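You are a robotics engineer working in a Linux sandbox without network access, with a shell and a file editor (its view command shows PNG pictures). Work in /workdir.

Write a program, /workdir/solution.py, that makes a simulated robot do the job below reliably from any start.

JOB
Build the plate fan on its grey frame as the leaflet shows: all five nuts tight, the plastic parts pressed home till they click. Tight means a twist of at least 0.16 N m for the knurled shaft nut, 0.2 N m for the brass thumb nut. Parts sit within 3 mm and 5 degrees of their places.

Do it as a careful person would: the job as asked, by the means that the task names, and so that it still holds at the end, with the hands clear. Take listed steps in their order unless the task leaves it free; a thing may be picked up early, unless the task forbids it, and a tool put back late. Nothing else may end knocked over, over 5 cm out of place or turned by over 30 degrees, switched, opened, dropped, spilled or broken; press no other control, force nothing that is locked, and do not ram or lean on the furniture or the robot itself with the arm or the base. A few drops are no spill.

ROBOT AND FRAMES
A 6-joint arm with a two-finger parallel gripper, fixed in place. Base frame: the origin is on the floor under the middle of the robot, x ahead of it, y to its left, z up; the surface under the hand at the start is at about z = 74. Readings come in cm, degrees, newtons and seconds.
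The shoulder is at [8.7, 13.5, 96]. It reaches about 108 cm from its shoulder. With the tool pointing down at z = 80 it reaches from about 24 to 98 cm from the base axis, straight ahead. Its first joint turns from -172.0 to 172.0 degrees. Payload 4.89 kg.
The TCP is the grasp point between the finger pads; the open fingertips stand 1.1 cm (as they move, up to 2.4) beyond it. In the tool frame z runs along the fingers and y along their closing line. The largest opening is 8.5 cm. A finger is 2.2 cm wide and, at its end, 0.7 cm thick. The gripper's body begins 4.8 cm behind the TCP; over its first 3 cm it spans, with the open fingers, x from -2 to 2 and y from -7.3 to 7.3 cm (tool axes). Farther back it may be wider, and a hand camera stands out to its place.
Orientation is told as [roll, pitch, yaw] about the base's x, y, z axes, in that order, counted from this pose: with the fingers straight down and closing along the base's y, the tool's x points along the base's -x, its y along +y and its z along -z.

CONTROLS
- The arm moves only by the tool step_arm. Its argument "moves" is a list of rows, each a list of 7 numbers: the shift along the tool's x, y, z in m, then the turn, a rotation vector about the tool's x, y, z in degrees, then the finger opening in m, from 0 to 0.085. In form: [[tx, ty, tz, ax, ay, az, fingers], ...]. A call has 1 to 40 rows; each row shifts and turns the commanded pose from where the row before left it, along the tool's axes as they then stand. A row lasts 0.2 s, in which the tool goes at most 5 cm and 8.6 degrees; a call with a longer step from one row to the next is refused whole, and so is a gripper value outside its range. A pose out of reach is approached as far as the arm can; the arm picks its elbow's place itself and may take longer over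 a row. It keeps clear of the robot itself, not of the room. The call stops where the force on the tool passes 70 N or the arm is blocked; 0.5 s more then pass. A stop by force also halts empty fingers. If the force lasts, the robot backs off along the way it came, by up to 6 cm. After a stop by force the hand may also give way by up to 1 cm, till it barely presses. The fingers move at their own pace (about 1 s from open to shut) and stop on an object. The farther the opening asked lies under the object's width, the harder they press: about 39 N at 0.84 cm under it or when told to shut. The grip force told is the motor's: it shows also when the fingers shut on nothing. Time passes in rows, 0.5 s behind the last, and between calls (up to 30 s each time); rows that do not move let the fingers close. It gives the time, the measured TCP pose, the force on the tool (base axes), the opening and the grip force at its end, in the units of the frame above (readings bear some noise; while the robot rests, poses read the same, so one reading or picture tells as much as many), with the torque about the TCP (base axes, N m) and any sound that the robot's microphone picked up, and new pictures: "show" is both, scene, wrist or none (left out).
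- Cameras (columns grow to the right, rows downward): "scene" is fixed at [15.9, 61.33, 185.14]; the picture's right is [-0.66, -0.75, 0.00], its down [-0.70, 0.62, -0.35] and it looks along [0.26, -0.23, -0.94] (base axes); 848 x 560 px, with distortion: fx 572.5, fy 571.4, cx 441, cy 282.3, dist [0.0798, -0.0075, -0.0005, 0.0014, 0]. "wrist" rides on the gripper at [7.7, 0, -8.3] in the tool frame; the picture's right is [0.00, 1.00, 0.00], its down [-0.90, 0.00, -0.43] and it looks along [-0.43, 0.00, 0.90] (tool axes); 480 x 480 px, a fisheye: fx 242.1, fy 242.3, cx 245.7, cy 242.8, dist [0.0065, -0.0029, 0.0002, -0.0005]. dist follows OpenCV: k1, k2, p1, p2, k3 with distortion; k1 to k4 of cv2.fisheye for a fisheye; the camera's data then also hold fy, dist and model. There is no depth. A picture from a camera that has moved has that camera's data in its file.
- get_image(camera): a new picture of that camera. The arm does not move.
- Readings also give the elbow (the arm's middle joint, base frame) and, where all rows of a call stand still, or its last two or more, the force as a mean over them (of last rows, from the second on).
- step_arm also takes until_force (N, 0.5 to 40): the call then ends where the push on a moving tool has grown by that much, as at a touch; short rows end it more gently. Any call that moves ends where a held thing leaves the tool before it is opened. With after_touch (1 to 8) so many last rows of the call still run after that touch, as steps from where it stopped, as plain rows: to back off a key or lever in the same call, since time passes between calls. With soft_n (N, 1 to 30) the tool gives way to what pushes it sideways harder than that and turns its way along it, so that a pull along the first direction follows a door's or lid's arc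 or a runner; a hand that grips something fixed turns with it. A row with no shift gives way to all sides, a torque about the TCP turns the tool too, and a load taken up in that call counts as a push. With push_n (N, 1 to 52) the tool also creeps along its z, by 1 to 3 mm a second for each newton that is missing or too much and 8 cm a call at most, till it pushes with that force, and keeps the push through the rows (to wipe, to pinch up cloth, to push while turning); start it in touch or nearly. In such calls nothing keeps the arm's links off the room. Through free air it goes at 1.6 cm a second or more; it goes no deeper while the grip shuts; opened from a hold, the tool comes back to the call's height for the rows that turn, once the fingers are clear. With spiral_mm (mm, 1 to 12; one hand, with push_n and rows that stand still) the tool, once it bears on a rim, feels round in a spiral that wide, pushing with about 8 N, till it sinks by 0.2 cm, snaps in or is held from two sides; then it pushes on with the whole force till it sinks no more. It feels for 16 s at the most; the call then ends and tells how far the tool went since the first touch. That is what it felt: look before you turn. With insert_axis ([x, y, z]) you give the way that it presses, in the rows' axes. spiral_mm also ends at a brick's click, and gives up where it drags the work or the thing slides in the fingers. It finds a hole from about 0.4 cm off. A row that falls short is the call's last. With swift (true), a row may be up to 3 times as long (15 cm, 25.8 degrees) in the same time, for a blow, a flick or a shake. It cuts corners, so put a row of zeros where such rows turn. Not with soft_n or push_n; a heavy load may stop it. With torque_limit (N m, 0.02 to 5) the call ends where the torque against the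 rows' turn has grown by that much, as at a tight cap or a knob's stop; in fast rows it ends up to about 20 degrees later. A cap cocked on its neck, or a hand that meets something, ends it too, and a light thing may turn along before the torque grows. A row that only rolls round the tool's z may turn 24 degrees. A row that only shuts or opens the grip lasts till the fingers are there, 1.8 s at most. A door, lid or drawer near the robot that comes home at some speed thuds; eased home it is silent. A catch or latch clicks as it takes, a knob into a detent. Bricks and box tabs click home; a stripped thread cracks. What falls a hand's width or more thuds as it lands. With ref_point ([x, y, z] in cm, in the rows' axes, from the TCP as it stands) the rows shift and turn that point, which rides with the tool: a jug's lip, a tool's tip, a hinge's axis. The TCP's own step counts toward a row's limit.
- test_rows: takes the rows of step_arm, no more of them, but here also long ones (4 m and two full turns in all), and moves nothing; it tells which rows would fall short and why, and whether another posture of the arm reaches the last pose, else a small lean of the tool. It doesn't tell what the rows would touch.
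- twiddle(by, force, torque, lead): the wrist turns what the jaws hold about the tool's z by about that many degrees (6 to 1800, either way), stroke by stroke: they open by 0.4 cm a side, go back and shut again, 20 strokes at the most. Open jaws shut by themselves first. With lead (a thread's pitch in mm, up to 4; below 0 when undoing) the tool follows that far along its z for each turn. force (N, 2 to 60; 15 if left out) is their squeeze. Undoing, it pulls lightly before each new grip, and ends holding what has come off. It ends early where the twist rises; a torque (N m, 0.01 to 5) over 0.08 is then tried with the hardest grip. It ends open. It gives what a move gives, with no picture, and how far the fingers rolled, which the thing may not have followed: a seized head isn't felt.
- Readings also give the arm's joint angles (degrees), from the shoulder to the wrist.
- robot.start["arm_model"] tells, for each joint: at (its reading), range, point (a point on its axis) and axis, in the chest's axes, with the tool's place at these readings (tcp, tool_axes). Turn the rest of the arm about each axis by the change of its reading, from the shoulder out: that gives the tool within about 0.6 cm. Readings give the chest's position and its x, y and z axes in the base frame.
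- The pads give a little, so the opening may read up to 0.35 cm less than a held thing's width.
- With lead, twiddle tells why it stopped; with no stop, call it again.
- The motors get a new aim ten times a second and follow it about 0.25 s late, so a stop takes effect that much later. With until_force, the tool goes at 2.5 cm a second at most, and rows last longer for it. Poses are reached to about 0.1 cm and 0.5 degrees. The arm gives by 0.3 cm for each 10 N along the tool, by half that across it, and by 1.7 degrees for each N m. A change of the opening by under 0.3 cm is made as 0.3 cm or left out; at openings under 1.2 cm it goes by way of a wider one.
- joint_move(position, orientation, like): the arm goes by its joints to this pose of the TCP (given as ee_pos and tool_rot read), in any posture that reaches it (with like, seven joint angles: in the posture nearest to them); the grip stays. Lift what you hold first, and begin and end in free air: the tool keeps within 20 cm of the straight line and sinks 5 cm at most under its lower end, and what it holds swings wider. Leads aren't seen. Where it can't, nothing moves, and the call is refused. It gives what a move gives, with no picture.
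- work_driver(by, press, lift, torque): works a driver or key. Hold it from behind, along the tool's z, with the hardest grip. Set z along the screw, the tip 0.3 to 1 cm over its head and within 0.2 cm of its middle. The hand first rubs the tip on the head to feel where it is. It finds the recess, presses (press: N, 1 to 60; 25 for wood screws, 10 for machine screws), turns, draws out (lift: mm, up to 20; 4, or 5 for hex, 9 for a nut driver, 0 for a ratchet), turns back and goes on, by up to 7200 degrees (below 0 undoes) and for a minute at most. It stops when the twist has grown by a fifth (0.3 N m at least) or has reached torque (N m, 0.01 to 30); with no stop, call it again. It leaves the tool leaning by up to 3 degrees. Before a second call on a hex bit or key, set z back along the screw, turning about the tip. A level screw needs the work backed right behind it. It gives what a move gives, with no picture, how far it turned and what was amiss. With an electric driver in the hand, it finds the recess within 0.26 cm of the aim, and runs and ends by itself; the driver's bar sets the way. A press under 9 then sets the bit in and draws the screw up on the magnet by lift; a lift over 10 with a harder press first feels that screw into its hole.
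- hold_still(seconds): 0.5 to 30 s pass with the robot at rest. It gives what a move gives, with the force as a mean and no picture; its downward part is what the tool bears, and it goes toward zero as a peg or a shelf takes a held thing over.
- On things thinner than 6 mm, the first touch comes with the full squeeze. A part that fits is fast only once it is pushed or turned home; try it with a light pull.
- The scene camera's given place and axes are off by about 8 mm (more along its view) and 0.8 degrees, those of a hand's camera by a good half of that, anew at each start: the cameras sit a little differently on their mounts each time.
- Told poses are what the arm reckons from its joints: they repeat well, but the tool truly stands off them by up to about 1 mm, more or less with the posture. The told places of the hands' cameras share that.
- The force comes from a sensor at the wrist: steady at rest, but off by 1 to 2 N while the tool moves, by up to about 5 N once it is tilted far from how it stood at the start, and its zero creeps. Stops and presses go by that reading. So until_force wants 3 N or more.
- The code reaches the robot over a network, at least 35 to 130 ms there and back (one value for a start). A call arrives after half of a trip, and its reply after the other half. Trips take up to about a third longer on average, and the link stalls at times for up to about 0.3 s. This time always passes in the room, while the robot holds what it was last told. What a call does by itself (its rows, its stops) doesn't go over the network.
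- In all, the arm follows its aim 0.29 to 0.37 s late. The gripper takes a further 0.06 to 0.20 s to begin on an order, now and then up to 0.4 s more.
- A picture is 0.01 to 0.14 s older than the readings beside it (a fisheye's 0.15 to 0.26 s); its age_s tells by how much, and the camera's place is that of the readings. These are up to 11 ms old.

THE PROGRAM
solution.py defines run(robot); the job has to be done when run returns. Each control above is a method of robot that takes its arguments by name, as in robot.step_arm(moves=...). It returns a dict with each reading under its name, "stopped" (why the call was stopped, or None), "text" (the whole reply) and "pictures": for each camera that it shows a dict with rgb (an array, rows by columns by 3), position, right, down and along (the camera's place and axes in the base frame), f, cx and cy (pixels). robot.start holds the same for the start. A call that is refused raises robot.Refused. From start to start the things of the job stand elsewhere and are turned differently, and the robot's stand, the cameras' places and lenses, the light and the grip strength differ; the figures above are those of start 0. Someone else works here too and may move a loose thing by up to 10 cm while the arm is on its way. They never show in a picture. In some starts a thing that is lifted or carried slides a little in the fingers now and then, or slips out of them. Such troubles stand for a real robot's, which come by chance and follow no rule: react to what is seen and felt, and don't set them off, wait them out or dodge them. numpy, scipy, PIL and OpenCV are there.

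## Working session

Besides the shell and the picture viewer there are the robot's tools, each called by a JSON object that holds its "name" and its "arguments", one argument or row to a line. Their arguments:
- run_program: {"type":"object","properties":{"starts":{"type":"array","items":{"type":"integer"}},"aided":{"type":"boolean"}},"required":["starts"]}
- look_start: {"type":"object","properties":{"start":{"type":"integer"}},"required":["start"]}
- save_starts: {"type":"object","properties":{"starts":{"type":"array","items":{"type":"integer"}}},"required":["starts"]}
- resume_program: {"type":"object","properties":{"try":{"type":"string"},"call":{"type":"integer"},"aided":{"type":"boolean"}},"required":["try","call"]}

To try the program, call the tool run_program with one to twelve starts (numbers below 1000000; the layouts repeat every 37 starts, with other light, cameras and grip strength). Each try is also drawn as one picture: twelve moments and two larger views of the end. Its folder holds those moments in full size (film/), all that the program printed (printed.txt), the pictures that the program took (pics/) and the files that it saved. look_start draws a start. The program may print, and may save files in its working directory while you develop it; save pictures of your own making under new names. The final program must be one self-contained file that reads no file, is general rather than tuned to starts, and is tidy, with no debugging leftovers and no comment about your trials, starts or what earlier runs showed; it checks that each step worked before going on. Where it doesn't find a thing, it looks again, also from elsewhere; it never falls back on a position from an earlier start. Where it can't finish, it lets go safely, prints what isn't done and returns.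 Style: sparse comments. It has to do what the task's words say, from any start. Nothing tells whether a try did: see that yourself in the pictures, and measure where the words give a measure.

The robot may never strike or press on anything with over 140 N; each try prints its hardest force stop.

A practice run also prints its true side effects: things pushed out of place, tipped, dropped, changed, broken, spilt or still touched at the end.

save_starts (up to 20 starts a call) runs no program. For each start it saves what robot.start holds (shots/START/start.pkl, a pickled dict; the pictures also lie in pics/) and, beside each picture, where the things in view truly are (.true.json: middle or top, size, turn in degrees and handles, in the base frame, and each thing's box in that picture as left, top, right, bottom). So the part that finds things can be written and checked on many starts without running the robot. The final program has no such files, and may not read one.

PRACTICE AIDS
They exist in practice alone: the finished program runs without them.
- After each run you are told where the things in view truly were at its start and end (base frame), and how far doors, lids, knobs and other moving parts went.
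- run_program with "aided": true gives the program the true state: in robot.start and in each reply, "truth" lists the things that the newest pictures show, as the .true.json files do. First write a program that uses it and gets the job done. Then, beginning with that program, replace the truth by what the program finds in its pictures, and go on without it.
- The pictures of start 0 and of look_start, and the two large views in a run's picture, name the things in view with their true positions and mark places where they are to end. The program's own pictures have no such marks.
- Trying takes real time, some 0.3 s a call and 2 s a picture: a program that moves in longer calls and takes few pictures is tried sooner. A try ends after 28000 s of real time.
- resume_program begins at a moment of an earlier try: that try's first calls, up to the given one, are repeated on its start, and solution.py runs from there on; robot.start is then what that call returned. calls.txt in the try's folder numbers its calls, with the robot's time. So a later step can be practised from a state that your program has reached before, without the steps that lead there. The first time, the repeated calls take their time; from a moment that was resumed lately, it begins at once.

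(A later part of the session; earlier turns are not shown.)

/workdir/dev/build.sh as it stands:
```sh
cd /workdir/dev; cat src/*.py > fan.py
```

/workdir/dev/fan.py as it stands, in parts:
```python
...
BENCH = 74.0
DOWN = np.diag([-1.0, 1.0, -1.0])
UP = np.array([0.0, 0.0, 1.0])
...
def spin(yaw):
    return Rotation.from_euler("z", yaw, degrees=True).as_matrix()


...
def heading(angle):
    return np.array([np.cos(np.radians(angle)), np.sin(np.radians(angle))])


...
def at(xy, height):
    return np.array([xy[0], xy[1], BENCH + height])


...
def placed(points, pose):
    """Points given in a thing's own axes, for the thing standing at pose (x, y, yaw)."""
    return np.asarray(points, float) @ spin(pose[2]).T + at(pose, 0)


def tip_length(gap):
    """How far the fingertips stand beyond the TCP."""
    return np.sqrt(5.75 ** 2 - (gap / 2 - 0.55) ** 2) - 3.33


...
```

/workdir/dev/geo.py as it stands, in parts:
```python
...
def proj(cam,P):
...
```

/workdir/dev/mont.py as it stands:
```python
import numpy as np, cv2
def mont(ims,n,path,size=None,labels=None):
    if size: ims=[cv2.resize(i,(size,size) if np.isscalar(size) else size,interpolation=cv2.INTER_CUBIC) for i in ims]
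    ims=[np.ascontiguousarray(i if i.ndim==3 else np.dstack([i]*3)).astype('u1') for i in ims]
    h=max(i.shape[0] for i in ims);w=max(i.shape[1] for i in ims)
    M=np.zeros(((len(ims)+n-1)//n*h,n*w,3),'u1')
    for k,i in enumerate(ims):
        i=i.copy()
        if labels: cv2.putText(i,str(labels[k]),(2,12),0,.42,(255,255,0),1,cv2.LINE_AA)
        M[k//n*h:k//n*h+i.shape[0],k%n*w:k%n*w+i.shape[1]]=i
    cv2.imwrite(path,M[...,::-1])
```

```bash
cd /workdir/dev; python3 -c "
from geo import *;from mont import mont
import glob
ims=[]
names=['stator','bearing','spacer','rotor','nut','cap','sleeve','block','capacitor','guard']
for s in (0,2,4,7,9,10):
    D=pickle.load(open(f'../runs/007_start{s}/data.pkl','rb'))
    c=D['data'][0]['cam'];im=c['rgb'].astype(float)
    g=(im[...,1]>1.2*im[...,0])&(im[...,1]>1.1*im[...,2])&(im[...,1]>40)
    print(s,np.median(im[g],0),[np.median(d['cam']['rgb'][(d['cam']['rgb'][...,1]>1.2*d['cam']['rgb'][...,0].astype(float))&(d['cam']['rgb'][...,1]>40)],0).tolist() for d in D['data'][5::9]])
    for n in names:
        t=[t for t in D['truth'] if t['name'].split()[-1]==n][0]
        d=[d for d in D['data'] if d['tag']==t['name']]
        d=min(d,key=lambda d:np.hypot(*(d['cam']['position'][:2]-t['centre'][:2])))
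        U,V=np.meshgrid(np.linspace(-4,4,150),np.linspace(-4,4,150))
        m=proj(d['cam'],np.stack([U+t['centre'][0],V+t['centre'][1],0*U+t['foot_top_z'][1]],-1)).astype('f4')
        ims.append(cv2.remap(d['cam']['rgb'],m[...,0],m[...,1],cv2.INTER_CUBIC))
mont(ims,10,'a.png')
"
```

```text
0 [ 61. 113.  80.] [[60.0, 113.0, 80.0], [61.0, 112.0, 84.0], [57.0, 106.0, 78.0], [56.0, 107.0, 76.0]]
2 [48. 95. 63.] [[46.0, 91.0, 60.0], [57.0, 106.0, 75.0], [59.0, 109.0, 76.0], [50.0, 96.0, 64.0]]
4 [ 62. 111.  76.] [[61.0, 111.0, 77.0], [69.0, 122.0, 91.0], [58.0, 106.0, 75.0], [63.0, 117.0, 80.0]]
7 [ 56. 102.  68.] [[58.0, 105.0, 70.0], [69.0, 123.0, 85.0], [63.0, 111.0, 75.0], [58.0, 102.0, 68.0]]
9 [ 60. 112.  77.] [[51.0, 96.0, 66.0], [57.0, 108.0, 77.0], [59.0, 112.0, 79.0], [51.0, 98.0, 67.0]]
10 [48. 91. 63.] [[44.0, 84.0, 58.0], [48.0, 88.0, 63.0], [46.0, 84.0, 66.0], [45.0, 87.0, 60.0]]
```

View /workdir/dev/a.png

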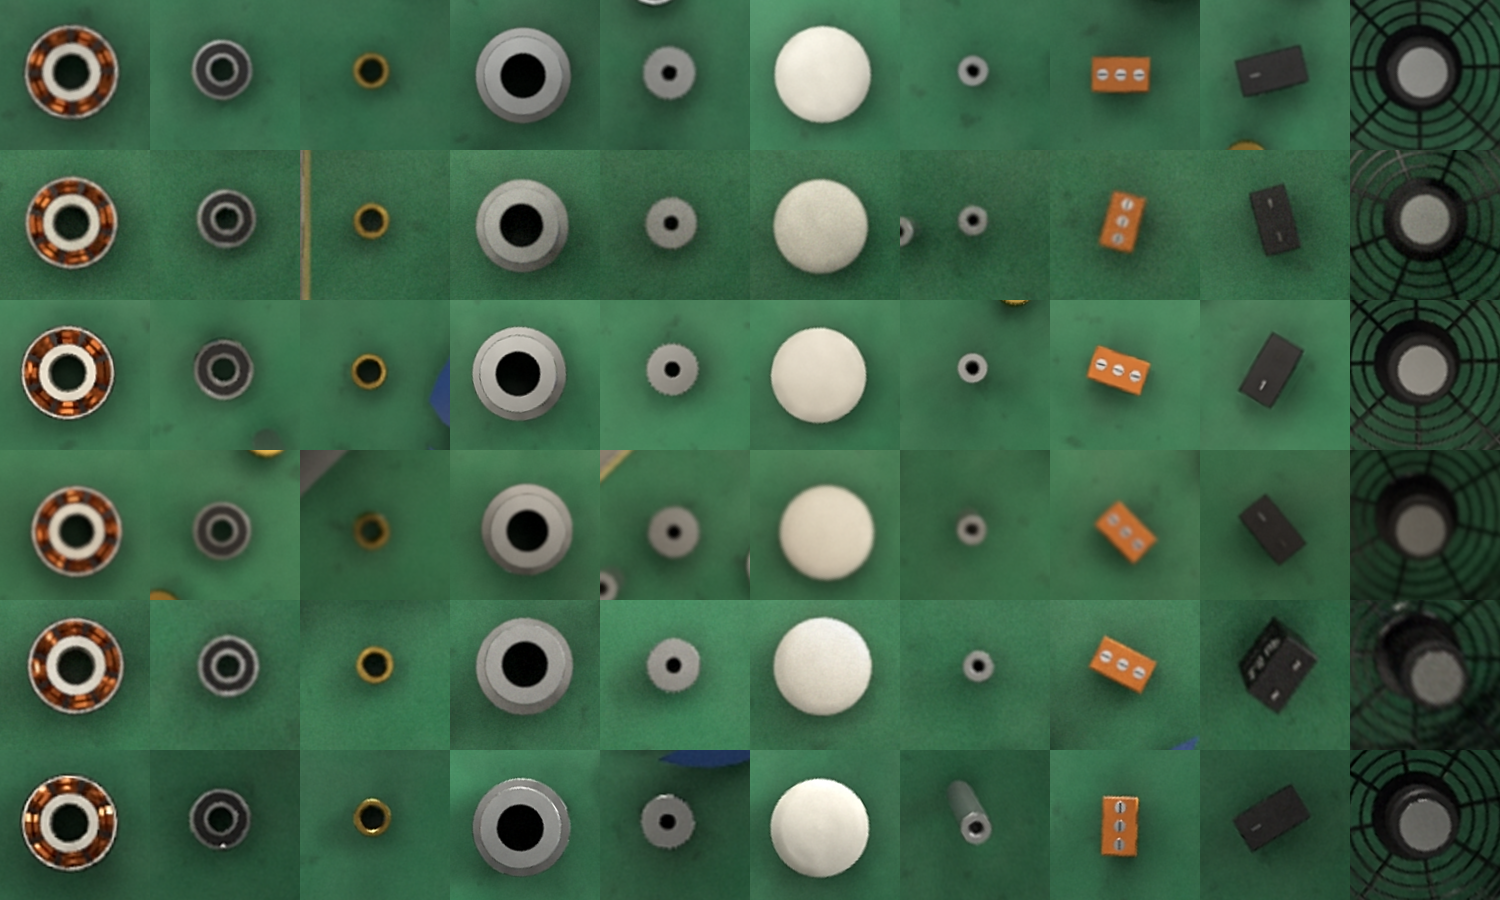

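```bash
cd /workdir/dev; cat > src/a_models.py <<'E'
MAT = (60, 112, 78)
STEEL, WHITE, BLACK, BRASS, BLUE = (140, 140, 140), (220, 215, 205), (14, 14, 14), (165, 125, 42), (45, 72, 130)
SHADE = (20, 36, 26)
PALE, WARM, COOL, DARK = (1.0, -0.3, 0.3), (1.0, 0.0, -0.5), (-0.3, -0.3, 1.0), (0.3, -1.0, 0.0)


@dataclass(frozen=True)
class Kind:
    name: str
    top: float        # height of the face that the camera measures
    face: tuple       # (half size, colour) from the outside in; a half size is a radius or (along, across)
    rims: tuple       # half sizes of the face's outer and inner edge
    tint: tuple       # colour direction in which the face differs from what lies round it
    width: float      # between the fingers
    tips: float       # height of the fingertips when they hold it
    bulk: float       # radius of all of it

    @property
    def square(self):
        return isinstance(self.rims[0], tuple)


STATOR = Kind("stator", 2.27, ((2.5, (190, 180, 170)), (2.3, (130, 72, 38)), (1.52, WHITE), (1.0, SHADE)),
              (1.52, 1.0), (0.0, 0.5, 0.5), 5.0, 0.8, 2.6)
BEARING = Kind("bearing", 0.98, ((1.6, STEEL), (1.35, (58, 55, 57)), (0.88, STEEL), (0.6, SHADE)),
               (1.58, 0.62), PALE, 3.2, 0.2, 1.6)
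SPACER = Kind("spacer", 1.13, ((0.93, BRASS), (0.62, SHADE)), (0.92, 0.62), WARM, 1.85, 0.25, 1.0)
ROTOR = Kind("rotor", 5.73, ((2.55, STEEL), (1.17, BLACK)), (2.15, 1.17), PALE, 4.3, 3.5, 3.1)
NUT = Kind("shaft nut", 1.5, ((1.35, STEEL), (0.39, BLACK)), (1.35, 0.39), PALE, 2.7, 0.3, 1.4)
IMPELLER = Kind("impeller", 3.2, ((6.2, (62, 88, 122)), (2.58, BLUE), (2.12, (20, 36, 40))),
                (2.58, 2.12), COOL, 5.15, 2.5, 7.5)
CAP = Kind("nose cap", 1.3, ((2.6, WHITE),), (2.61,), PALE, 5.2, 0.3, 2.6)
CAPACITOR = Kind("capacitor", 2.52, (((1.8, 1.0), (52, 49, 50)),), ((1.8, 1.0),), DARK, 2.0, 1.0, 2.1)
BLOCK = Kind("terminal block", 2.19, (((1.5, 0.9), (200, 112, 50)), ((1.2, 0.25), (170, 140, 120))),
             ((1.5, 0.89),), WARM, 1.8, 0.9, 1.8)
COVER = Kind("cover", 3.85, (((2.7, 3.9), STEEL), ((1.5, 0.7), (190, 160, 40))), ((2.7, 3.9),), PALE, 5.4, 1.9, 4.8)
SLEEVE = Kind("sleeve", 3.56, ((0.8, STEEL), (0.32, BLACK)), (0.79, 0.32), PALE, 1.6, 1.5, 0.8)
GUARD = Kind("guard", 5.0, ((5.5, (34, 58, 42)), (2.1, (22, 22, 22)), (1.3, STEEL)), (1.3,), (0.4, 0.3, 0.3), 3.2, 4.05, 12.2)
THUMB = Kind("thumb nut", 1.5, ((1.2, BRASS), (0.3, BLACK)), (1.2, 0.3), WARM, 2.4, 0.3, 1.2)
KINDS = (STATOR, BEARING, SPACER, ROTOR, NUT, IMPELLER, CAP, CAPACITOR, BLOCK, COVER, SLEEVE, GUARD, THUMB)

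# The frame's own axes: the origin under the shaft, x toward the terminal box.
STUDS = ((8.0, 8.0), (8.0, -8.0), (-8.0, -8.0), (-8.0, 8.0))
BOX = (13.0, 0.0)


def rim(half, height, side, tint, centre=(0.0, 0.0), hole=False):
    """Edge points of a round or square face: x, y, z, outward normal, height of the side below, tint."""
    if isinstance(half, tuple):
        runs = []
        for k, (nx, ny) in enumerate(((1, 0), (0, 1), (-1, 0), (0, -1))):
            out, run = half[k % 2], half[1 - k % 2]
            t = np.linspace(0.25 - run, run - 0.25, int(4 * run) + 5)
            runs.append(np.c_[nx * out - ny * t, ny * out + nx * t, 0 * t + nx, 0 * t + ny])
        xy, normal = np.hsplit(np.vstack(runs), 2)
    else:
        normal = heading(np.linspace(0, 360, int(12 * half) + 20, endpoint=False)).T
        xy = half * normal
    ones = np.ones((len(xy), 1))
    return np.hstack([xy + centre, height * ones, -normal if hole else normal, 0 * ones, side * ones, ones * tint])


def part_rims(kind):
    edges = [rim(half, kind.top, kind.top, kind.tint, hole=i > 0) for i, half in enumerate(kind.rims)]
    if kind is GUARD:
        lugs = np.vstack([rim(0.86, 3.55, 0.0, DARK, stud) for stud in STUDS])
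        edges.append(lugs[np.hypot(lugs[:, 0], lugs[:, 1]) > 10.8])
    return np.vstack(edges)


def frame_rims():
    plate, tab = rim((10.0, 10.0), 0.4, 0.4, PALE), rim((3.1, 4.46), 0.35, 0.35, PALE, (13.1, 0.0))
    hub = rim(3.13, 0.55, 0.55, PALE)
    spokes = np.vstack([rim(half, 0.55, 0.55, PALE) for half in ((7.2, 0.52), (0.52, 7.2))])
    return np.vstack([
        rim(8.35, 5.5, 5.0, PALE), rim(7.75, 5.5, 5.5, PALE, hole=True),
        plate[(np.abs(plate[:, :2]).min(1) < 9) & ((plate[:, 0] < 9.9) | (np.abs(plate[:, 1]) > 5))],
        tab[tab[:, 0] > 10.3], hub[np.abs(hub[:, :2]).min(1) > 0.8],
        spokes[(np.abs(spokes[:, :2]).max(1) > 3.4) & (np.abs(spokes[:, :2]).max(1) < 7.1)],
        rim((2.4, 3.6), 0.7, 0.3, (-0.4, -0.3, -0.3), BOX),
        *(rim(0.89, 5.5, 5.0, PALE, stud) for stud in STUDS)])


def frame_relief(x, y, fitted=()):
    """Height of the frame and of the fitted (kind, place, height of its foot) at points in the frame's axes."""
    r = np.hypot(x, y)
    corner = np.hypot(np.abs(x) - 8, np.abs(y) - 8)
    rib = (np.abs(np.abs(x) - np.abs(y)) < 0.45) & (r > 8) & (r < 11)
    solids = [((np.maximum(np.abs(x), np.abs(y)) < 10) & (r > 7.75), 0.4),
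              ((np.abs(x - 13.1) < 3.1) & (np.abs(y) < 4.45), 0.35),
              ((np.abs(x - 13) < 2.4) & (np.abs(y) < 3.6), 0.7),
              ((r < 3.13) | ((np.minimum(np.abs(x), np.abs(y)) < 0.5) & (r < 8)), 0.55),
              ((np.abs(r - 8.05) < 0.3) | (corner < 0.9) | rib, 5.5),
              (r < 1.0, 3.0), (r < 0.6, 7.8), (corner < 0.35, 11.0)]
    for kind, place, foot in fitted:
        solids += part_solids(kind, x - place[0], y - place[1], foot)
    return np.max([mask * height for mask, height in solids], axis=0)


def part_solids(kind, x, y, foot=0.0):
    r = np.hypot(x, y)
    if kind.square:
        return [((np.abs(x) < kind.rims[0][0]) & (np.abs(y) < kind.rims[0][1]), foot + kind.top)]
    if kind is GUARD:
        lugs = (np.abs(np.abs(x) - np.abs(y)) < 1.2) & (r < 12.2)
        return [(lugs | (r < 8.5), foot + 3.7), (r < 1.7, foot + 5.0)]
    if kind in (ROTOR, IMPELLER):
        return [(r < kind.bulk, foot + 2.55), (r < kind.width / 2, foot + kind.top)]
    return [(r < kind.bulk, foot + (2.0 if kind is CAP else kind.top))]


def hand_boxes(gap):
    """The hand as boxes (low corner, high corner) in the tool's axes; the finger parts come first."""
    tip, inner = tip_length(gap), gap / 2
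    fingers = [((-1.1, inner, tip - 1.8), (1.1, inner + 0.85, tip)),
               ((-1.4, inner, tip - 3.8), (1.4, inner + 1.5, tip - 1.8)),
               ((-2.0, inner - 0.2, tip - 5.8), (2.0, inner + 3.1, tip - 3.8)),
               ((-2.0, min(inner - 0.6, 1.0), -9.0), (2.0, max(inner + 3.1, 6.5), tip - 5.6))]
    mirrored = [((a[0], -b[1], a[2]), (b[0], -a[1], b[2])) for a, b in fingers]
    return np.array(fingers + mirrored + [((-2.0, -4.0, -8.0), (2.0, 4.0, -4.8)), ((-3.8, -4.3, -15.0), (3.8, 4.3, -7.8)),
                                          ((3.0, -2.6, -13.0), (10.2, 2.6, -7.0)), ((-6.5, -6.5, -32.0), (6.5, 6.5, -15.0))])


E
cat > src/c_view.py <<'E'
class View:
    """One picture. A hand camera's place is the TCP plus a lever, its axes the told ones turned by a twist."""

    def __init__(self, picture, arm=None, mount=None):
        self.picture = picture
        self.told = np.array([picture["right"], picture["down"], picture["along"]], float)
        self.axes, self.pos = self.told, np.array(picture["position"], float)
        rgb = picture["rgb"].astype(np.float32)
        self.usable = np.ones(rgb.shape[:2], np.uint8)
        if arm is not None:
            self.tcp, self.tool = arm.pos, arm.rot
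            self.remount(mount)
            self.mask_hand(arm.gap)
        soft = cv2.blur(rgb, (5, 5))
        green = (soft[..., 1] > 1.3 * soft[..., 0]) & (soft[..., 1] > 1.12 * soft[..., 2]) & (soft[..., 1] > 45)
        mat = np.median(soft[green], axis=0) if green.mean() > 0.02 else MAT
        self.rgb = rgb * np.float32(np.divide(MAT, mat))

    def remount(self, mount):
        self.pos = self.tcp + mount[:3] @ self.told
        self.axes = Rotation.from_rotvec(mount[3:6], degrees=True).as_matrix().T @ self.told

    def mask_hand(self, gap):
        rows, cols = np.indices(self.usable.shape)
        self.usable[np.hypot(cols - self.picture["cx"], rows - self.picture["cy"]) > 1.05 * self.picture["f"]] = 0
        grid = np.indices((4, 4, 4)).reshape(3, -1).T / 3
        for low, high in hand_boxes(gap)[:-2]:
            corners = self.project(self.tcp + (low + grid * (high - low)) @ self.tool.T)
            cv2.fillConvexPoly(self.usable, cv2.convexHull(corners.round().astype(np.int32)), 0)
        self.usable = cv2.erode(self.usable, np.ones((5, 5), np.uint8))

    def project(self, points):
        p, k = self.picture, self.picture["dist"]
        x, y, z = np.moveaxis((np.asarray(points) - self.pos) @ self.axes.T, -1, 0)
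        if p["model"] == "fisheye":
            r = np.hypot(x, y) + 1e-9
            t = np.arctan2(r, z)
            scale = t * np.polyval([*k[3::-1], 1.0], np.minimum(t * t, 3.0)) / r
            u, v = x * scale, y * scale
        else:
            a, b = np.clip([x, y] / np.maximum(z, 1e-3), -1.5, 1.5)
            r2 = a * a + b * b
            scale = np.polyval([k[4], k[1], k[0], 1.0], r2)
            u = a * scale + 2 * k[2] * a * b + k[3] * (r2 + 2 * a * a)
            v = b * scale + 2 * k[3] * a * b + k[2] * (r2 + 2 * b * b)
        return np.stack([p["f"] * u + p["cx"], p["fy"] * v + p["cy"]], -1)

    def sample(self, pixels):
        """Colours at a 2-D array of pixels, and which of them show the room."""
        pixels = pixels.astype(np.float32)
        return (cv2.remap(self.rgb, pixels, None, cv2.INTER_CUBIC, borderMode=cv2.BORDER_REPLICATE),
                cv2.remap(self.usable, pixels, None, cv2.INTER_NEAREST) > 0)

    def plan(self, centre, half, height, step):
        """The picture as a map of a level plane: rows along x, columns along y."""
        ticks = np.arange(-int(half / step), int(half / step) + 1) * step
        x, y = np.meshgrid(ticks + centre[0], ticks + centre[1], indexing="ij")
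        return (x, y, *self.sample(self.project(np.dstack([x, y, 0 * x + BENCH + height]))))


def shades(rgb):
    """Colour as its difference from the bench mat: two hues and, weighted lightly, the brightness."""
    def features(c):
        c = np.maximum(np.asarray(c, np.float32), 0)
        total = c.sum(-1) + 45
        return np.stack([(c[..., 0] - c[..., 1]) / total, (c[..., 2] - c[..., 1]) / total, 0.2 * np.log(total)], -1)
    return features(rgb) - features(MAT)


def foreign(rgb):
    """0 on the mat, even in shadow, up to 1 on anything that is not green."""
    rgb = np.maximum(rgb, 0)
    green = (rgb[..., 1] - np.maximum(rgb[..., 0], 0.8 * rgb[..., 2] + 0.2 * rgb[..., 0])) / (rgb[..., 1] + 12)
    return np.clip((0.24 - green) / 0.16, 0, 1)


def find_edges(view, points, normals, rims, reach):
    """For each model point the nearby pixel with the strongest step of its tint, and the way across the edge."""
    pixels = view.project(points)
    along = view.project(points + 0.01 * np.cross(normals, UP)) - pixels
    along /= np.linalg.norm(along, axis=1, keepdims=True)
    across = along[:, ::-1] * (1, -1)
    across *= np.sign(((view.project(points + 0.01 * normals) - pixels) * across).sum(1))[:, None]
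    steps = np.arange(-reach - 1, reach + 1.01, 0.25)
    grid = pixels[:, None, None] + steps[:, None, None] * across[:, None, None] + np.array([[-1], [0], [1]]) * along[:, None, None]
    rgb, seen = view.sample(grid.reshape(len(points), -1, 2))
    level = (rgb * rims[:, None, 7:]).sum(2).reshape(len(points), -1, 3).mean(2)
    drop = level[:, :-6] - level[:, 6:]
    best = drop.argmax(1)
    inner = np.clip(best, 1, drop.shape[1] - 2)
    before, peak, after = (drop[np.arange(len(points)), inner + i] for i in (-1, 0, 1))
    shift = steps[inner + 3] + 0.125 * (before - after) / np.minimum(before - 2 * peak + after, -1e-6)
    # A low side that faces the camera would blur into the edge above it.
    side = ((view.project(points - rims[:, 6:7] * UP) - pixels) * across).sum(1)
    expected = seen.all(1) & ((side < 0.5) | (side > 3.5))
    return pixels + shift[:, None] * across, across, expected, expected & (best == inner) & (peak > 5)


def edge_errors(view, points, edges):
    pixels, across, _, found = edges
    return ((view.project(points[found]) - pixels[found]) * across[found]).sum(1)


def fit_rims(view, rims, pose, reaches=(5, 3, 2, 1.5), free=(0, 1, 2), hidden=None):
    """Refines pose (x, y, yaw, rise) on the picture's edges; also gives the share and number of edge points met."""
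    pose, free = np.array([*pose, 0.0][:4], float), list(free)
    shown = rims if hidden is None else rims[~hidden(view, placed(rims[:, :3], pose), pose)]

    def points(change):
        moved = pose.copy()
        moved[free] += change
        return placed(shown[:, :3], moved) + moved[3] * UP

    for reach in reaches:
        edges = find_edges(view, points(0), shown[:, 3:6] @ spin(pose[2]).T, shown, reach)
        if edges[3].sum() < 10:
            return pose, 0.0, 0
        fit = least_squares(lambda c: np.r_[edge_errors(view, points(c), edges), 0.1 * c], np.zeros(len(free)),
                            loss="cauchy", f_scale=0.25 * reach)
        pose[free] += fit.x
    met = int((np.abs(edge_errors(view, points(0), edges)) < 0.7).sum())
    return pose, met / edges[2].sum(), met


def match(view, kind, centre, half, step, foot=0.0):
    """Places (likeness, x, y, yaw) where the picture looks like the kind's top face, the best first."""
    size = int((np.hypot(*kind.rims[0]) if kind.square else kind.face[0][0]) / step + 0.9 / step)
    x, y, rgb, seen = view.plan(centre, half + size * step, foot + kind.top, step)
    image = shades(rgb) * seen[..., None]
    energy = (image ** 2).sum(2)
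    u, v = np.indices((2 * size + 1,) * 2) * step - size * step
    blur = max(0.5, np.linalg.norm(view.pos - at(centre, foot + kind.top)) / view.picture["f"] / step)
    best, turn = np.zeros(x.shape, np.float32), np.zeros(x.shape)
    for yaw in np.arange(0, 180, 80 * step) if kind.square else (0.0,):
        c, s = heading(yaw)

        def beyond(extent):
            if kind.square:
                return np.maximum(np.abs(c * u + s * v) - extent[0], np.abs(c * v - s * u) - extent[1])
            return np.hypot(u, v) - extent

        face = np.zeros((*u.shape, 3), np.float32) + np.float32(MAT)
        for extent, colour in kind.face:
            face += np.clip(0.5 - beyond(extent) / step, 0, 1)[..., None] * (colour - face)
        window = np.float32(beyond(kind.face[0][0]) < (0.0 if kind in (GUARD, IMPELLER) else 0.8))
        model = shades(cv2.GaussianBlur(face, (0, 0), blur)) * window[..., None]
        common = sum(cv2.filter2D(image[..., i], -1, model[..., i]) for i in range(3))
        likeness = 2 * common / (cv2.filter2D(energy, -1, window) + (model ** 2).sum())
        turn[likeness > best] = yaw
        best = np.maximum(best, likeness)
    peaks = (best > 0.4) & (best == cv2.dilate(best, np.ones((size, size), np.uint8))) & seen
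    peaks &= np.hypot(x - centre[0], y - centre[1]) <= half
    return sorted(zip(best[peaks], x[peaks], y[peaks], turn[peaks]), reverse=True)


def search_frame(view, centre, half, step=0.35):
    """The frame's likeliest pose near centre: solid where its plate and ring are, mat in its openings and round it."""
    size = int(18 / step)
    u, v = np.indices((2 * size + 1,) * 2) * step - size * step
    layers = []
    for height in (0.4, 5.5):
        x, y, rgb, seen = view.plan(centre, half + size * step, height, step)
        layers.append(np.float32((2 * foreign(rgb) - 1) * seen))
    ring = np.float32(np.abs(np.hypot(u, v) - 8.05) < 0.35)
    ring_score = cv2.filter2D(layers[1], -1, ring / ring.sum())
    best = (-1.0, None)
    for yaw in range(0, 360, 4):
        c, s = heading(yaw)
        a, b = c * u + s * v, c * v - s * u
        solid = frame_relief(a, b) > 0
        near = cv2.dilate(np.uint8(solid), np.ones((int(4 / step),) * 2, np.uint8)) > 0
        middle = np.hypot(u, v) < 7.0
        model = sum(sign * mask / mask.sum() for sign, mask in (
            (1, solid & ~middle), (-1, near & ~solid & ~middle), (0.7, solid & middle), (-0.7, ~solid & middle)))
        score = (cv2.filter2D(layers[0], -1, np.float32(model)) + 0.6 * ring_score) / 4
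        score[np.hypot(x - centre[0], y - centre[1]) > half] = -1
        i = np.unravel_index(score.argmax(), score.shape)
        best = max(best, (float(score[i]), (x[i], y[i], yaw)), key=lambda item: item[0])
    return best


def behind_frame(fitted):
    """A test for points that the frame or its fitted parts hide from a view."""
    def hidden(view, points, pose):
        rays = view.pos - points
        rises = np.r_[np.arange(0.45, 6, 0.2), np.arange(6, 11, 0.4)]
        samples = points[:, None] + rises[:, None] * (rays / rays[:, 2:])[:, None]
        local = (samples - at(pose, 0)) @ spin(pose[2])
        return (frame_relief(local[..., 0], local[..., 1], fitted) > local[..., 2]).any(1)
    return hidden


def calibrate(views, poses, mount):
    """The hand camera's mount and the frame's pose, from views of the bare frame with its pose in each."""
    rims, hidden = frame_rims(), behind_frame(())
    shown = [rims[~hidden(view, placed(rims[:, :3], pose), pose)] for view, pose in zip(views, poses)]
    told = np.r_[mount, poses[0][:3], 0.0]
    state = told.copy()
    weights = np.array([1, 1, 1, 1, 1, 1, 0, 0, 0, 3.0])

    def points(rims, pose):
        return placed(rims[:, :3], pose) + pose[3] * UP

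    def errors(state):
        for view in views:
            view.remount(state)
        return np.concatenate([edge_errors(view, points(r, state[6:]), e) for view, r, e in zip(views, shown, edges)]
                              + [weights * (state - told)])

    for scale, reach in ((3.0, 2.0), (0.5, 3.0), (0.4, 2.0), (0.35, 1.5)):
        edges = [find_edges(view, points(r, pose), r[:, 3:6] @ spin(pose[2]).T, r, reach)
                 for view, r, pose in zip(views, shown, poses)]
        state = least_squares(errors, state, loss="cauchy", f_scale=scale).x
        met = (np.abs(errors(state)) < 0.7).sum() / sum(e[2].sum() for e in edges)
        poses = [state[6:]] * len(views)
    return state[:6], state[6:], met


E
sh build.sh
cat > load.py <<'E'
import pickle,numpy as np,types,time,cv2
from fan import *
from mont import mont
def load(path):
    D=pickle.load(open(path,'rb')); st=D['start']; w=st['pictures']['wrist']
    told=np.array([w['right'],w['down'],w['along']])
    D['mount']=np.r_[told@(w['position']-st['ee_pos']),0,0,0]
    return D
def mk(d,mount):
    if d['cam']['model']!='fisheye': return View(d['cam'])
    a=types.SimpleNamespace(pos=np.array(d['ee']),rot=Rotation.from_euler('xyz',d['rot'],degrees=True).as_matrix()@DOWN,gap=d['gap'])
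    return View(d['cam'],a,mount)
def overlay(v,P,k=2,col=(255,0,0),im=None,mask=True):
    if im is None:
        im=np.clip(v.rgb,0,255).astype('u1')
        if mask: im[v.usable==0]=im[v.usable==0]//2+np.array([60,0,60],'u1')
        im=cv2.resize(im,None,fx=k,fy=k,interpolation=cv2.INTER_CUBIC)
    for u in v.project(P): cv2.circle(im,tuple(int(round(x)) for x in (u+.5)*k-.5),1,col,-1)
    return im
E
cat > t_cal.py <<'E'
from load import *
import sys
ims=[];M={}
for s in (0,2,4,7,9,10):
    D=load(f'../runs/007_start{s}/data.pkl'); t0=time.time()
    f=[t for t in D['truth'] if 'frame' in t['name']][0]; tr=np.r_[np.array(f['centre'][:2])-3.1*heading(f['yaw']),f['yaw']]
    sc=View(D['start']['pictures']['scene']); c=sc.pos+sc.axes[2]*(74-sc.pos[2])/sc.axes[2][2]
    print(s,'true',tr.round(2),'scene',search_frame(sc,c,50,.5),c.round())
    V=[mk(d,D['mount']) for d in D['data'] if d['tag'] in('high','cal','cal2')]
    sc,p=search_frame(V[0],V[0].pos,20); print('  high',sc,np.round(p,1))
    poses=[]
    for v in V:
        sc,q=search_frame(v,p,2.5,.25)
        r=fit_rims(v,frame_rims(),q,free=(0,1,2,3),hidden=behind_frame(())); poses.append(r[0])
        print(f'  {sc:.2f}/{r[1]:.2f}/{r[2]}',end='')
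    m,pose,met=calibrate(V,poses,D['mount']);M[s]=(m,pose)
    print('\n  ',(m-D['mount']).round(3),pose.round(3),round(met,2),round(time.time()-t0,1))
    e=[]
    for v in V:
        v.remount(m); r=fit_rims(v,frame_rims(),pose[:3],hidden=behind_frame(())); e.append(r[0][:3]-pose[:3])
    print('  ',np.round(np.array(e).T*100).astype(int).tolist())
    for sel in ([0,1,3,5,7],[2,4,6,8,9]):
        m2,p2,_=calibrate([V[i] for i in sel],[poses[i] if V[i].remount(D['mount']) is None else 0 for i in sel],D['mount']); print('     sub',(m2-m).round(3),(p2-pose).round(3))
    if s in(0,7):
        v=V[2];v.remount(m);R=frame_rims();P=placed(R[:,:3],pose);ims.append(overlay(v,P[~behind_frame(())(v,P,pose)]))
pickle.dump(M,open('mounts.pkl','wb'))
mont(ims,2,'a.png')
E
python3 t_cal.py
```

```text
0 true [ 52.4  42.  -90. ] scene (0.8432101011276245, (np.float64(52.95313798614811), np.float64(41.67560255727224), 272)) [46. 34. 74.]Traceback (most recent call last):
  File "/workdir/dev/t_cal.py", line 9, in <module>
    V=[mk(d,D['mount']) for d in D['data'] if d['tag'] in('high','cal','cal2')]
       ~~^^^^^^^^^^^^^^
  File "/workdir/dev/load.py", line 11, in mk
    a=types.SimpleNamespace(pos=np.array(d['ee']),rot=Rotation.from_euler('xyz',d['rot'],degrees=True).as_matrix()@DOWN,gap=d['gap'])
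                                                      ~~~~~~~~~~~~~~~~~~~^^^^^^^^^^^^^^^^^^^^^^^^^^^^^
  File "scipy/spatial/transform/_rotation.pyx", line 1428, in scipy.spatial.transform._rotation.Rotation.from_euler
  File "scipy/spatial/transform/_rotation.pyx", line 541, in scipy.spatial.transform._rotation._format_angles
ValueError: Expected `angles` to be at most 2-dimensional with width equal to number of axes specified, got () for shape
```

View /workdir/dev/a.png

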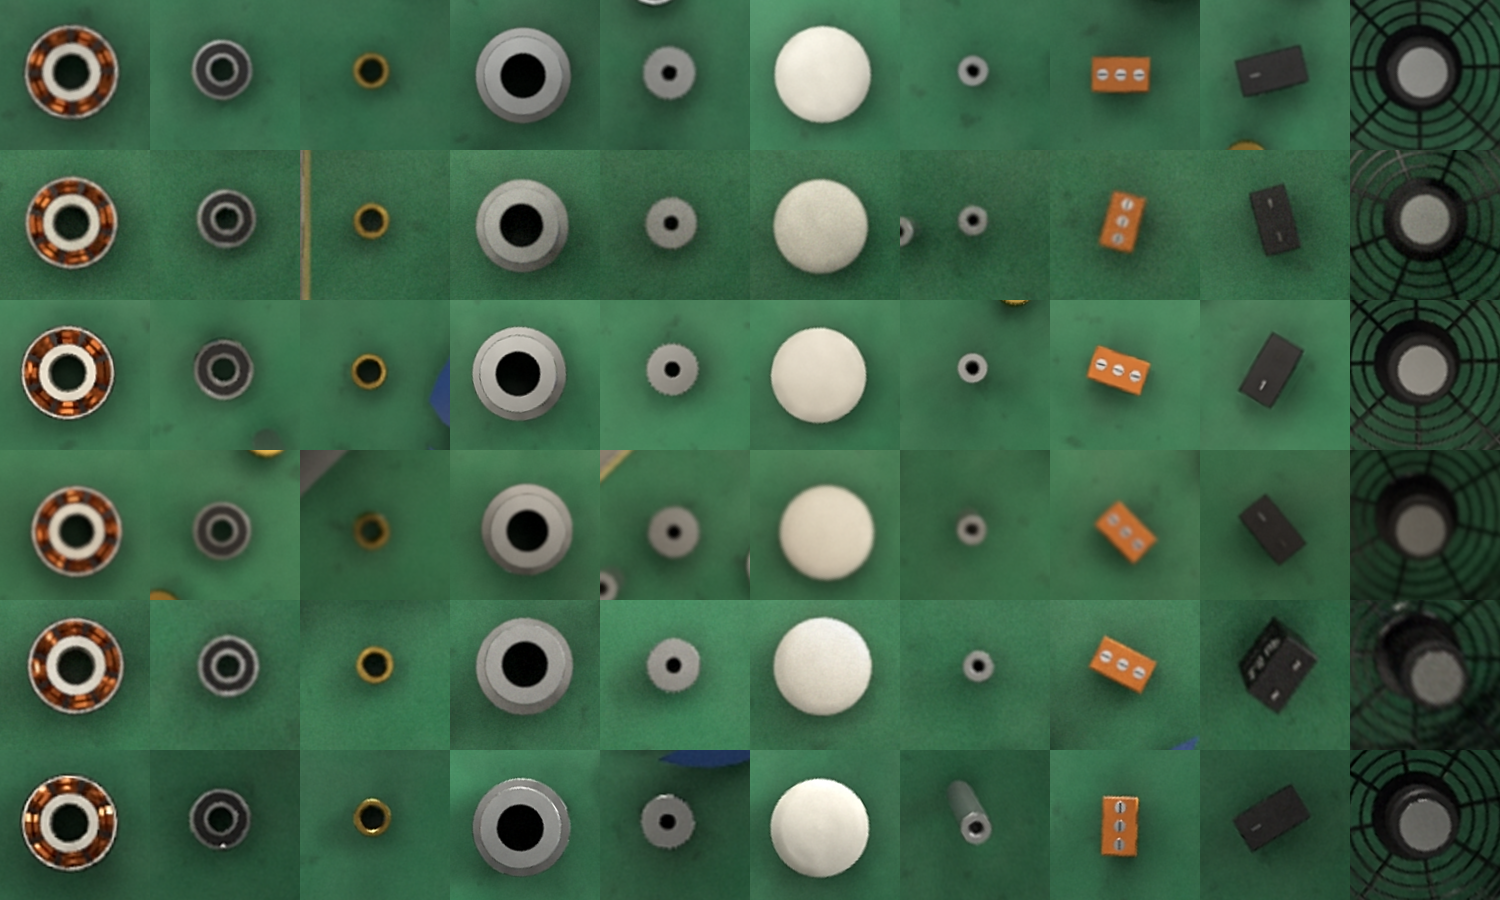

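```bash
cd /workdir/dev; python3 - <<'E'
s=open('load.py').read()
s=s.replace("rot=Rotation.from_euler('xyz',d['rot'],degrees=True).as_matrix()@DOWN","rot=np.array([d['cam'][k] for k in('right','down','along')]).T@np.array([[0,1,0],[-.9028,0,-.4301],[-.4301,0,.9028]])")
open('load.py','w').write(s)
E
rm a.png; python3 t_cal.py
```

```text
0 true [ 52.4  42.  -90. ] scene (0.8432101011276245, (np.float64(52.95313798614811), np.float64(41.67560255727224), 272)) [46. 34. 74.]
  high 0.8763582706451416 [ 52.   41.6 272. ]
  0.89/0.89/598  0.85/0.92/573  0.86/0.94/587  0.86/0.94/593  0.84/0.93/561  0.84/0.96/581  0.86/0.95/599  0.82/0.94/528  0.84/0.87/491  0.83/0.90/499
   [-0.053 -0.008  0.024 -0.494  0.242  0.114] [ 52.355  41.979 270.444   0.424] 0.95 7.7
   [[0, -2, -5, -4, 3, 1, 3, -6, -4, 3], [-2, -2, -19, -1, -20, 1, -22, -3, -1, -9], [-1, -18, -20, -1, 19, -16, 24, 14, 23, 8]]
     sub [-0.004 -0.181  0.346 -0.019  0.024 -0.036] [ 0.001 -0.005  0.037 -0.387]
     sub [ 0.001  0.062 -0.105  0.004 -0.03   0.067] [-0.002  0.002 -0.072  0.121]
2 true [ 55.25  34.5  -89.  ] scene (0.829064130783081, (np.float64(55.568730931515745), np.float64(35.669005734069025), 272)) [51. 31. 74.]
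  high 0.8852372169494629 [ 55.   34.2 272. ]
  0.91/0.86/577  0.89/0.90/560  0.89/0.86/538  0.89/0.90/570  0.88/0.94/583  0.84/0.92/545  0.88/0.94/594  0.86/0.90/519  0.86/0.85/497  0.85/0.88/503
   [ 0.228  0.089  0.029 -0.358 -0.207 -0.069] [ 5.52050e+01  3.45070e+01  2.70809e+02 -5.20000e-02] 0.9 6.2
   [[0, 0, 1, 1, 0, -2, 0, 0, -1, -2], [-3, 0, 1, 0, -1, 0, 1, -1, 2, 0], [1, -1, -4, -1, 5, -1, 1, 7, -3, -9]]
     sub [-0.022 -0.002 -0.05  -0.043  0.035  0.03 ] [-0.002 -0.004  0.     0.047]
     sub [ 0.027  0.032  0.01   0.069 -0.041 -0.056] [0.003 0.005 0.02  0.005]
4 true [60.4 41.2 90. ] scene (0.7951681613922119, (np.float64(61.05630042918455), np.float64(40.5651931330472), 92)) [53. 41. 74.]
  high 0.8945866823196411 [60.1 40.8 88. ]
  0.91/0.90/603  0.84/0.94/573  0.85/0.96/575  0.87/0.96/600  0.87/0.94/580  0.86/0.93/587  0.87/0.95/601  0.87/0.93/522  0.83/0.93/520  0.84/0.90/506
   [ 0.109  0.591 -0.407 -0.118  0.187 -0.049] [60.36  41.216 89.894  0.845] 0.93 8.3
   [[2, 3, 2, 3, -2, 3, 4, 9, -4, -6], [-4, 2, 3, -1, 1, -1, 3, -4, 4, 14], [-8, -6, -38, -23, -4, -4, -30, 39, 0, -45]]
     sub [ 0.012 -0.36   0.693 -0.061 -0.014 -0.035] [ 0.012 -0.007  0.033 -0.777]
     sub [-0.016 -1.816  3.847  0.063  0.071 -0.057] [-0.021  0.006  0.069 -4.253]
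7 true [ 48.71  58.89 -45.  ] scene (0.8506201505661011, (np.float64(49.2338229354873), np.float64(60.840495270485704), 316)) [58. 54. 74.]
  high 0.9140156507492065 [ 48.7  59.3 316. ]
  0.92/0.86/579  0.90/0.91/574  0.88/0.88/555  0.88/0.90/566  0.89/0.87/549  0.85/0.93/542  0.88/0.94/597  0.86/0.86/504  0.86/0.86/496  0.86/0.88/501
   [-0.207  0.06  -0.282  0.329 -0.468  0.32 ] [ 4.87270e+01  5.89030e+01  3.14733e+02 -6.60000e-02] 0.91 6.0
   [[2, 1, 0, 0, 1, -1, -2, 1, 0, -1], [-2, 0, -1, 1, -1, -2, 2, 1, 1, -1], [-4, 8, -3, -2, 0, 0, 3, -1, 1, -10]]
     sub [-0.037 -0.139  0.291 -0.012  0.084 -0.043] [ 0.004 -0.002  0.084 -0.318]
     sub [ 0.034 -0.243  0.513  0.012 -0.062  0.009] [-0.006  0.001 -0.035 -0.569]
9 true [ 71.35  56.1  -91.  ] scene (0.8772811889648438, (np.float64(72.07043746149105), np.float64(55.36856541384268), 268)) [67. 41. 74.]
  high 0.8393700122833252 [ 71.5  55.8 268. ]
  0.86/0.90/532  0.82/0.91/567  0.82/0.86/538  0.80/0.89/536  0.79/0.90/527  0.80/0.89/542  0.82/0.90/568  0.79/0.86/477  0.79/0.88/469  0.80/0.87/477
   [ 0.659  0.284 -0.431 -0.224 -0.499 -0.04 ] [ 71.358  56.114 268.996   1.306] 0.91 7.4
   [[11, -4, 5, -32, -23, 5, 2, -1, 8, -1], [-22, 2, 1, -7, -17, 1, 6, -3, -12, -13], [-7, -24, 39, 104, 88, 19, 24, 65, 2, 60]]
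     sub [ 0.015 -0.548  1.145 -0.007 -0.04   0.02 ] [ 0.009 -0.005 -0.031 -1.268]
     sub [-0.01   0.477 -1.011 -0.007  0.036 -0.048] [-0.01   0.004  0.06   1.119]
10 true [48.4  37.29  2.  ] scene (0.8297451138496399, (np.float64(47.27023174971031), np.float64(38.11449910460339), 0)) [52. 35. 74.]
  high 0.8467563390731812 [48.2 37.   4. ]
  0.86/0.90/599  0.79/0.89/542  0.79/0.89/554  0.79/0.87/547  0.79/0.93/569  0.79/0.90/560  0.76/0.90/519  0.76/0.87/477  0.79/0.90/505  0.81/0.87/503
   [ 0.047 -0.129  0.883 -0.35  -0.482  0.605] [48.436 37.333  1.565  0.083] 0.9 7.6
   [[0, 0, -1, 0, 1, 1, 0, -1, 0, 0], [-1, 0, 0, 2, 0, 0, 2, 0, -1, 1], [-6, 3, 6, 1, 1, 5, 0, 6, -3, -4]]
     sub [-0.015 -0.037  0.073 -0.007  0.011  0.044] [ 0.004 -0.    -0.029 -0.088]
     sub [ 0.025  0.529 -1.106  0.012 -0.044 -0.049] [-0.003  0.002  0.016  1.234]
```

View /workdir/dev/a.png

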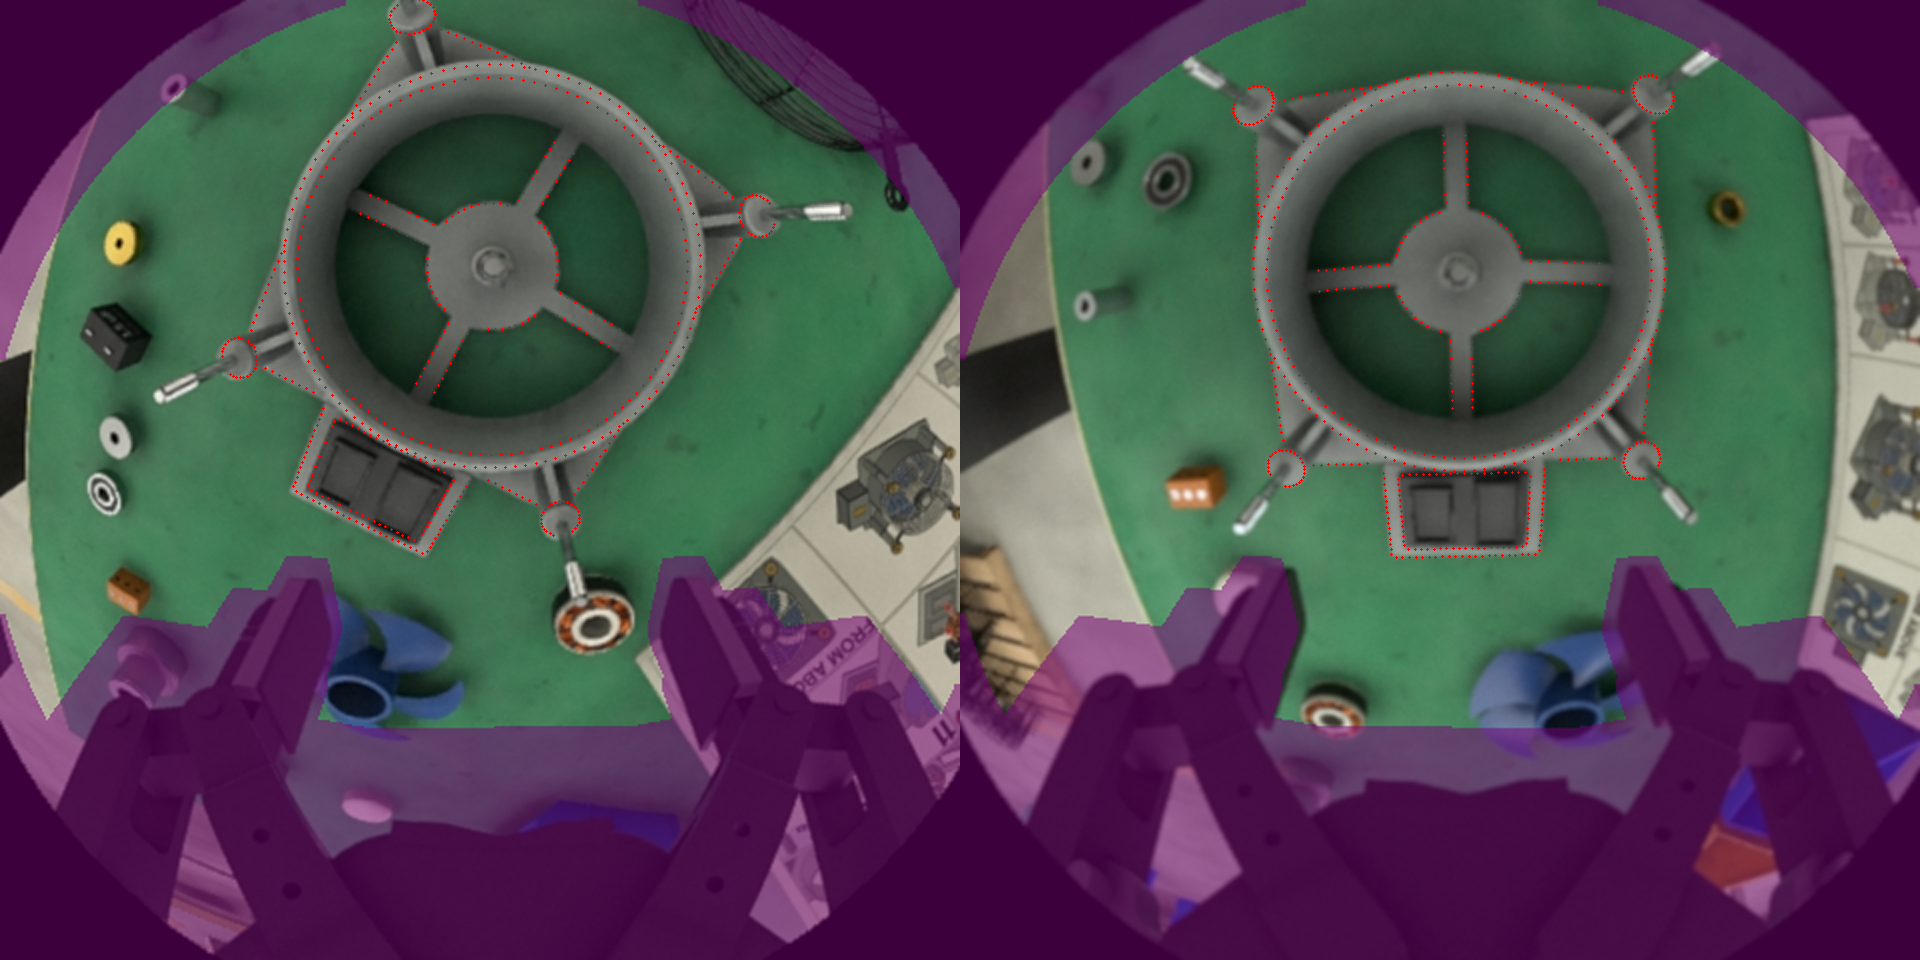

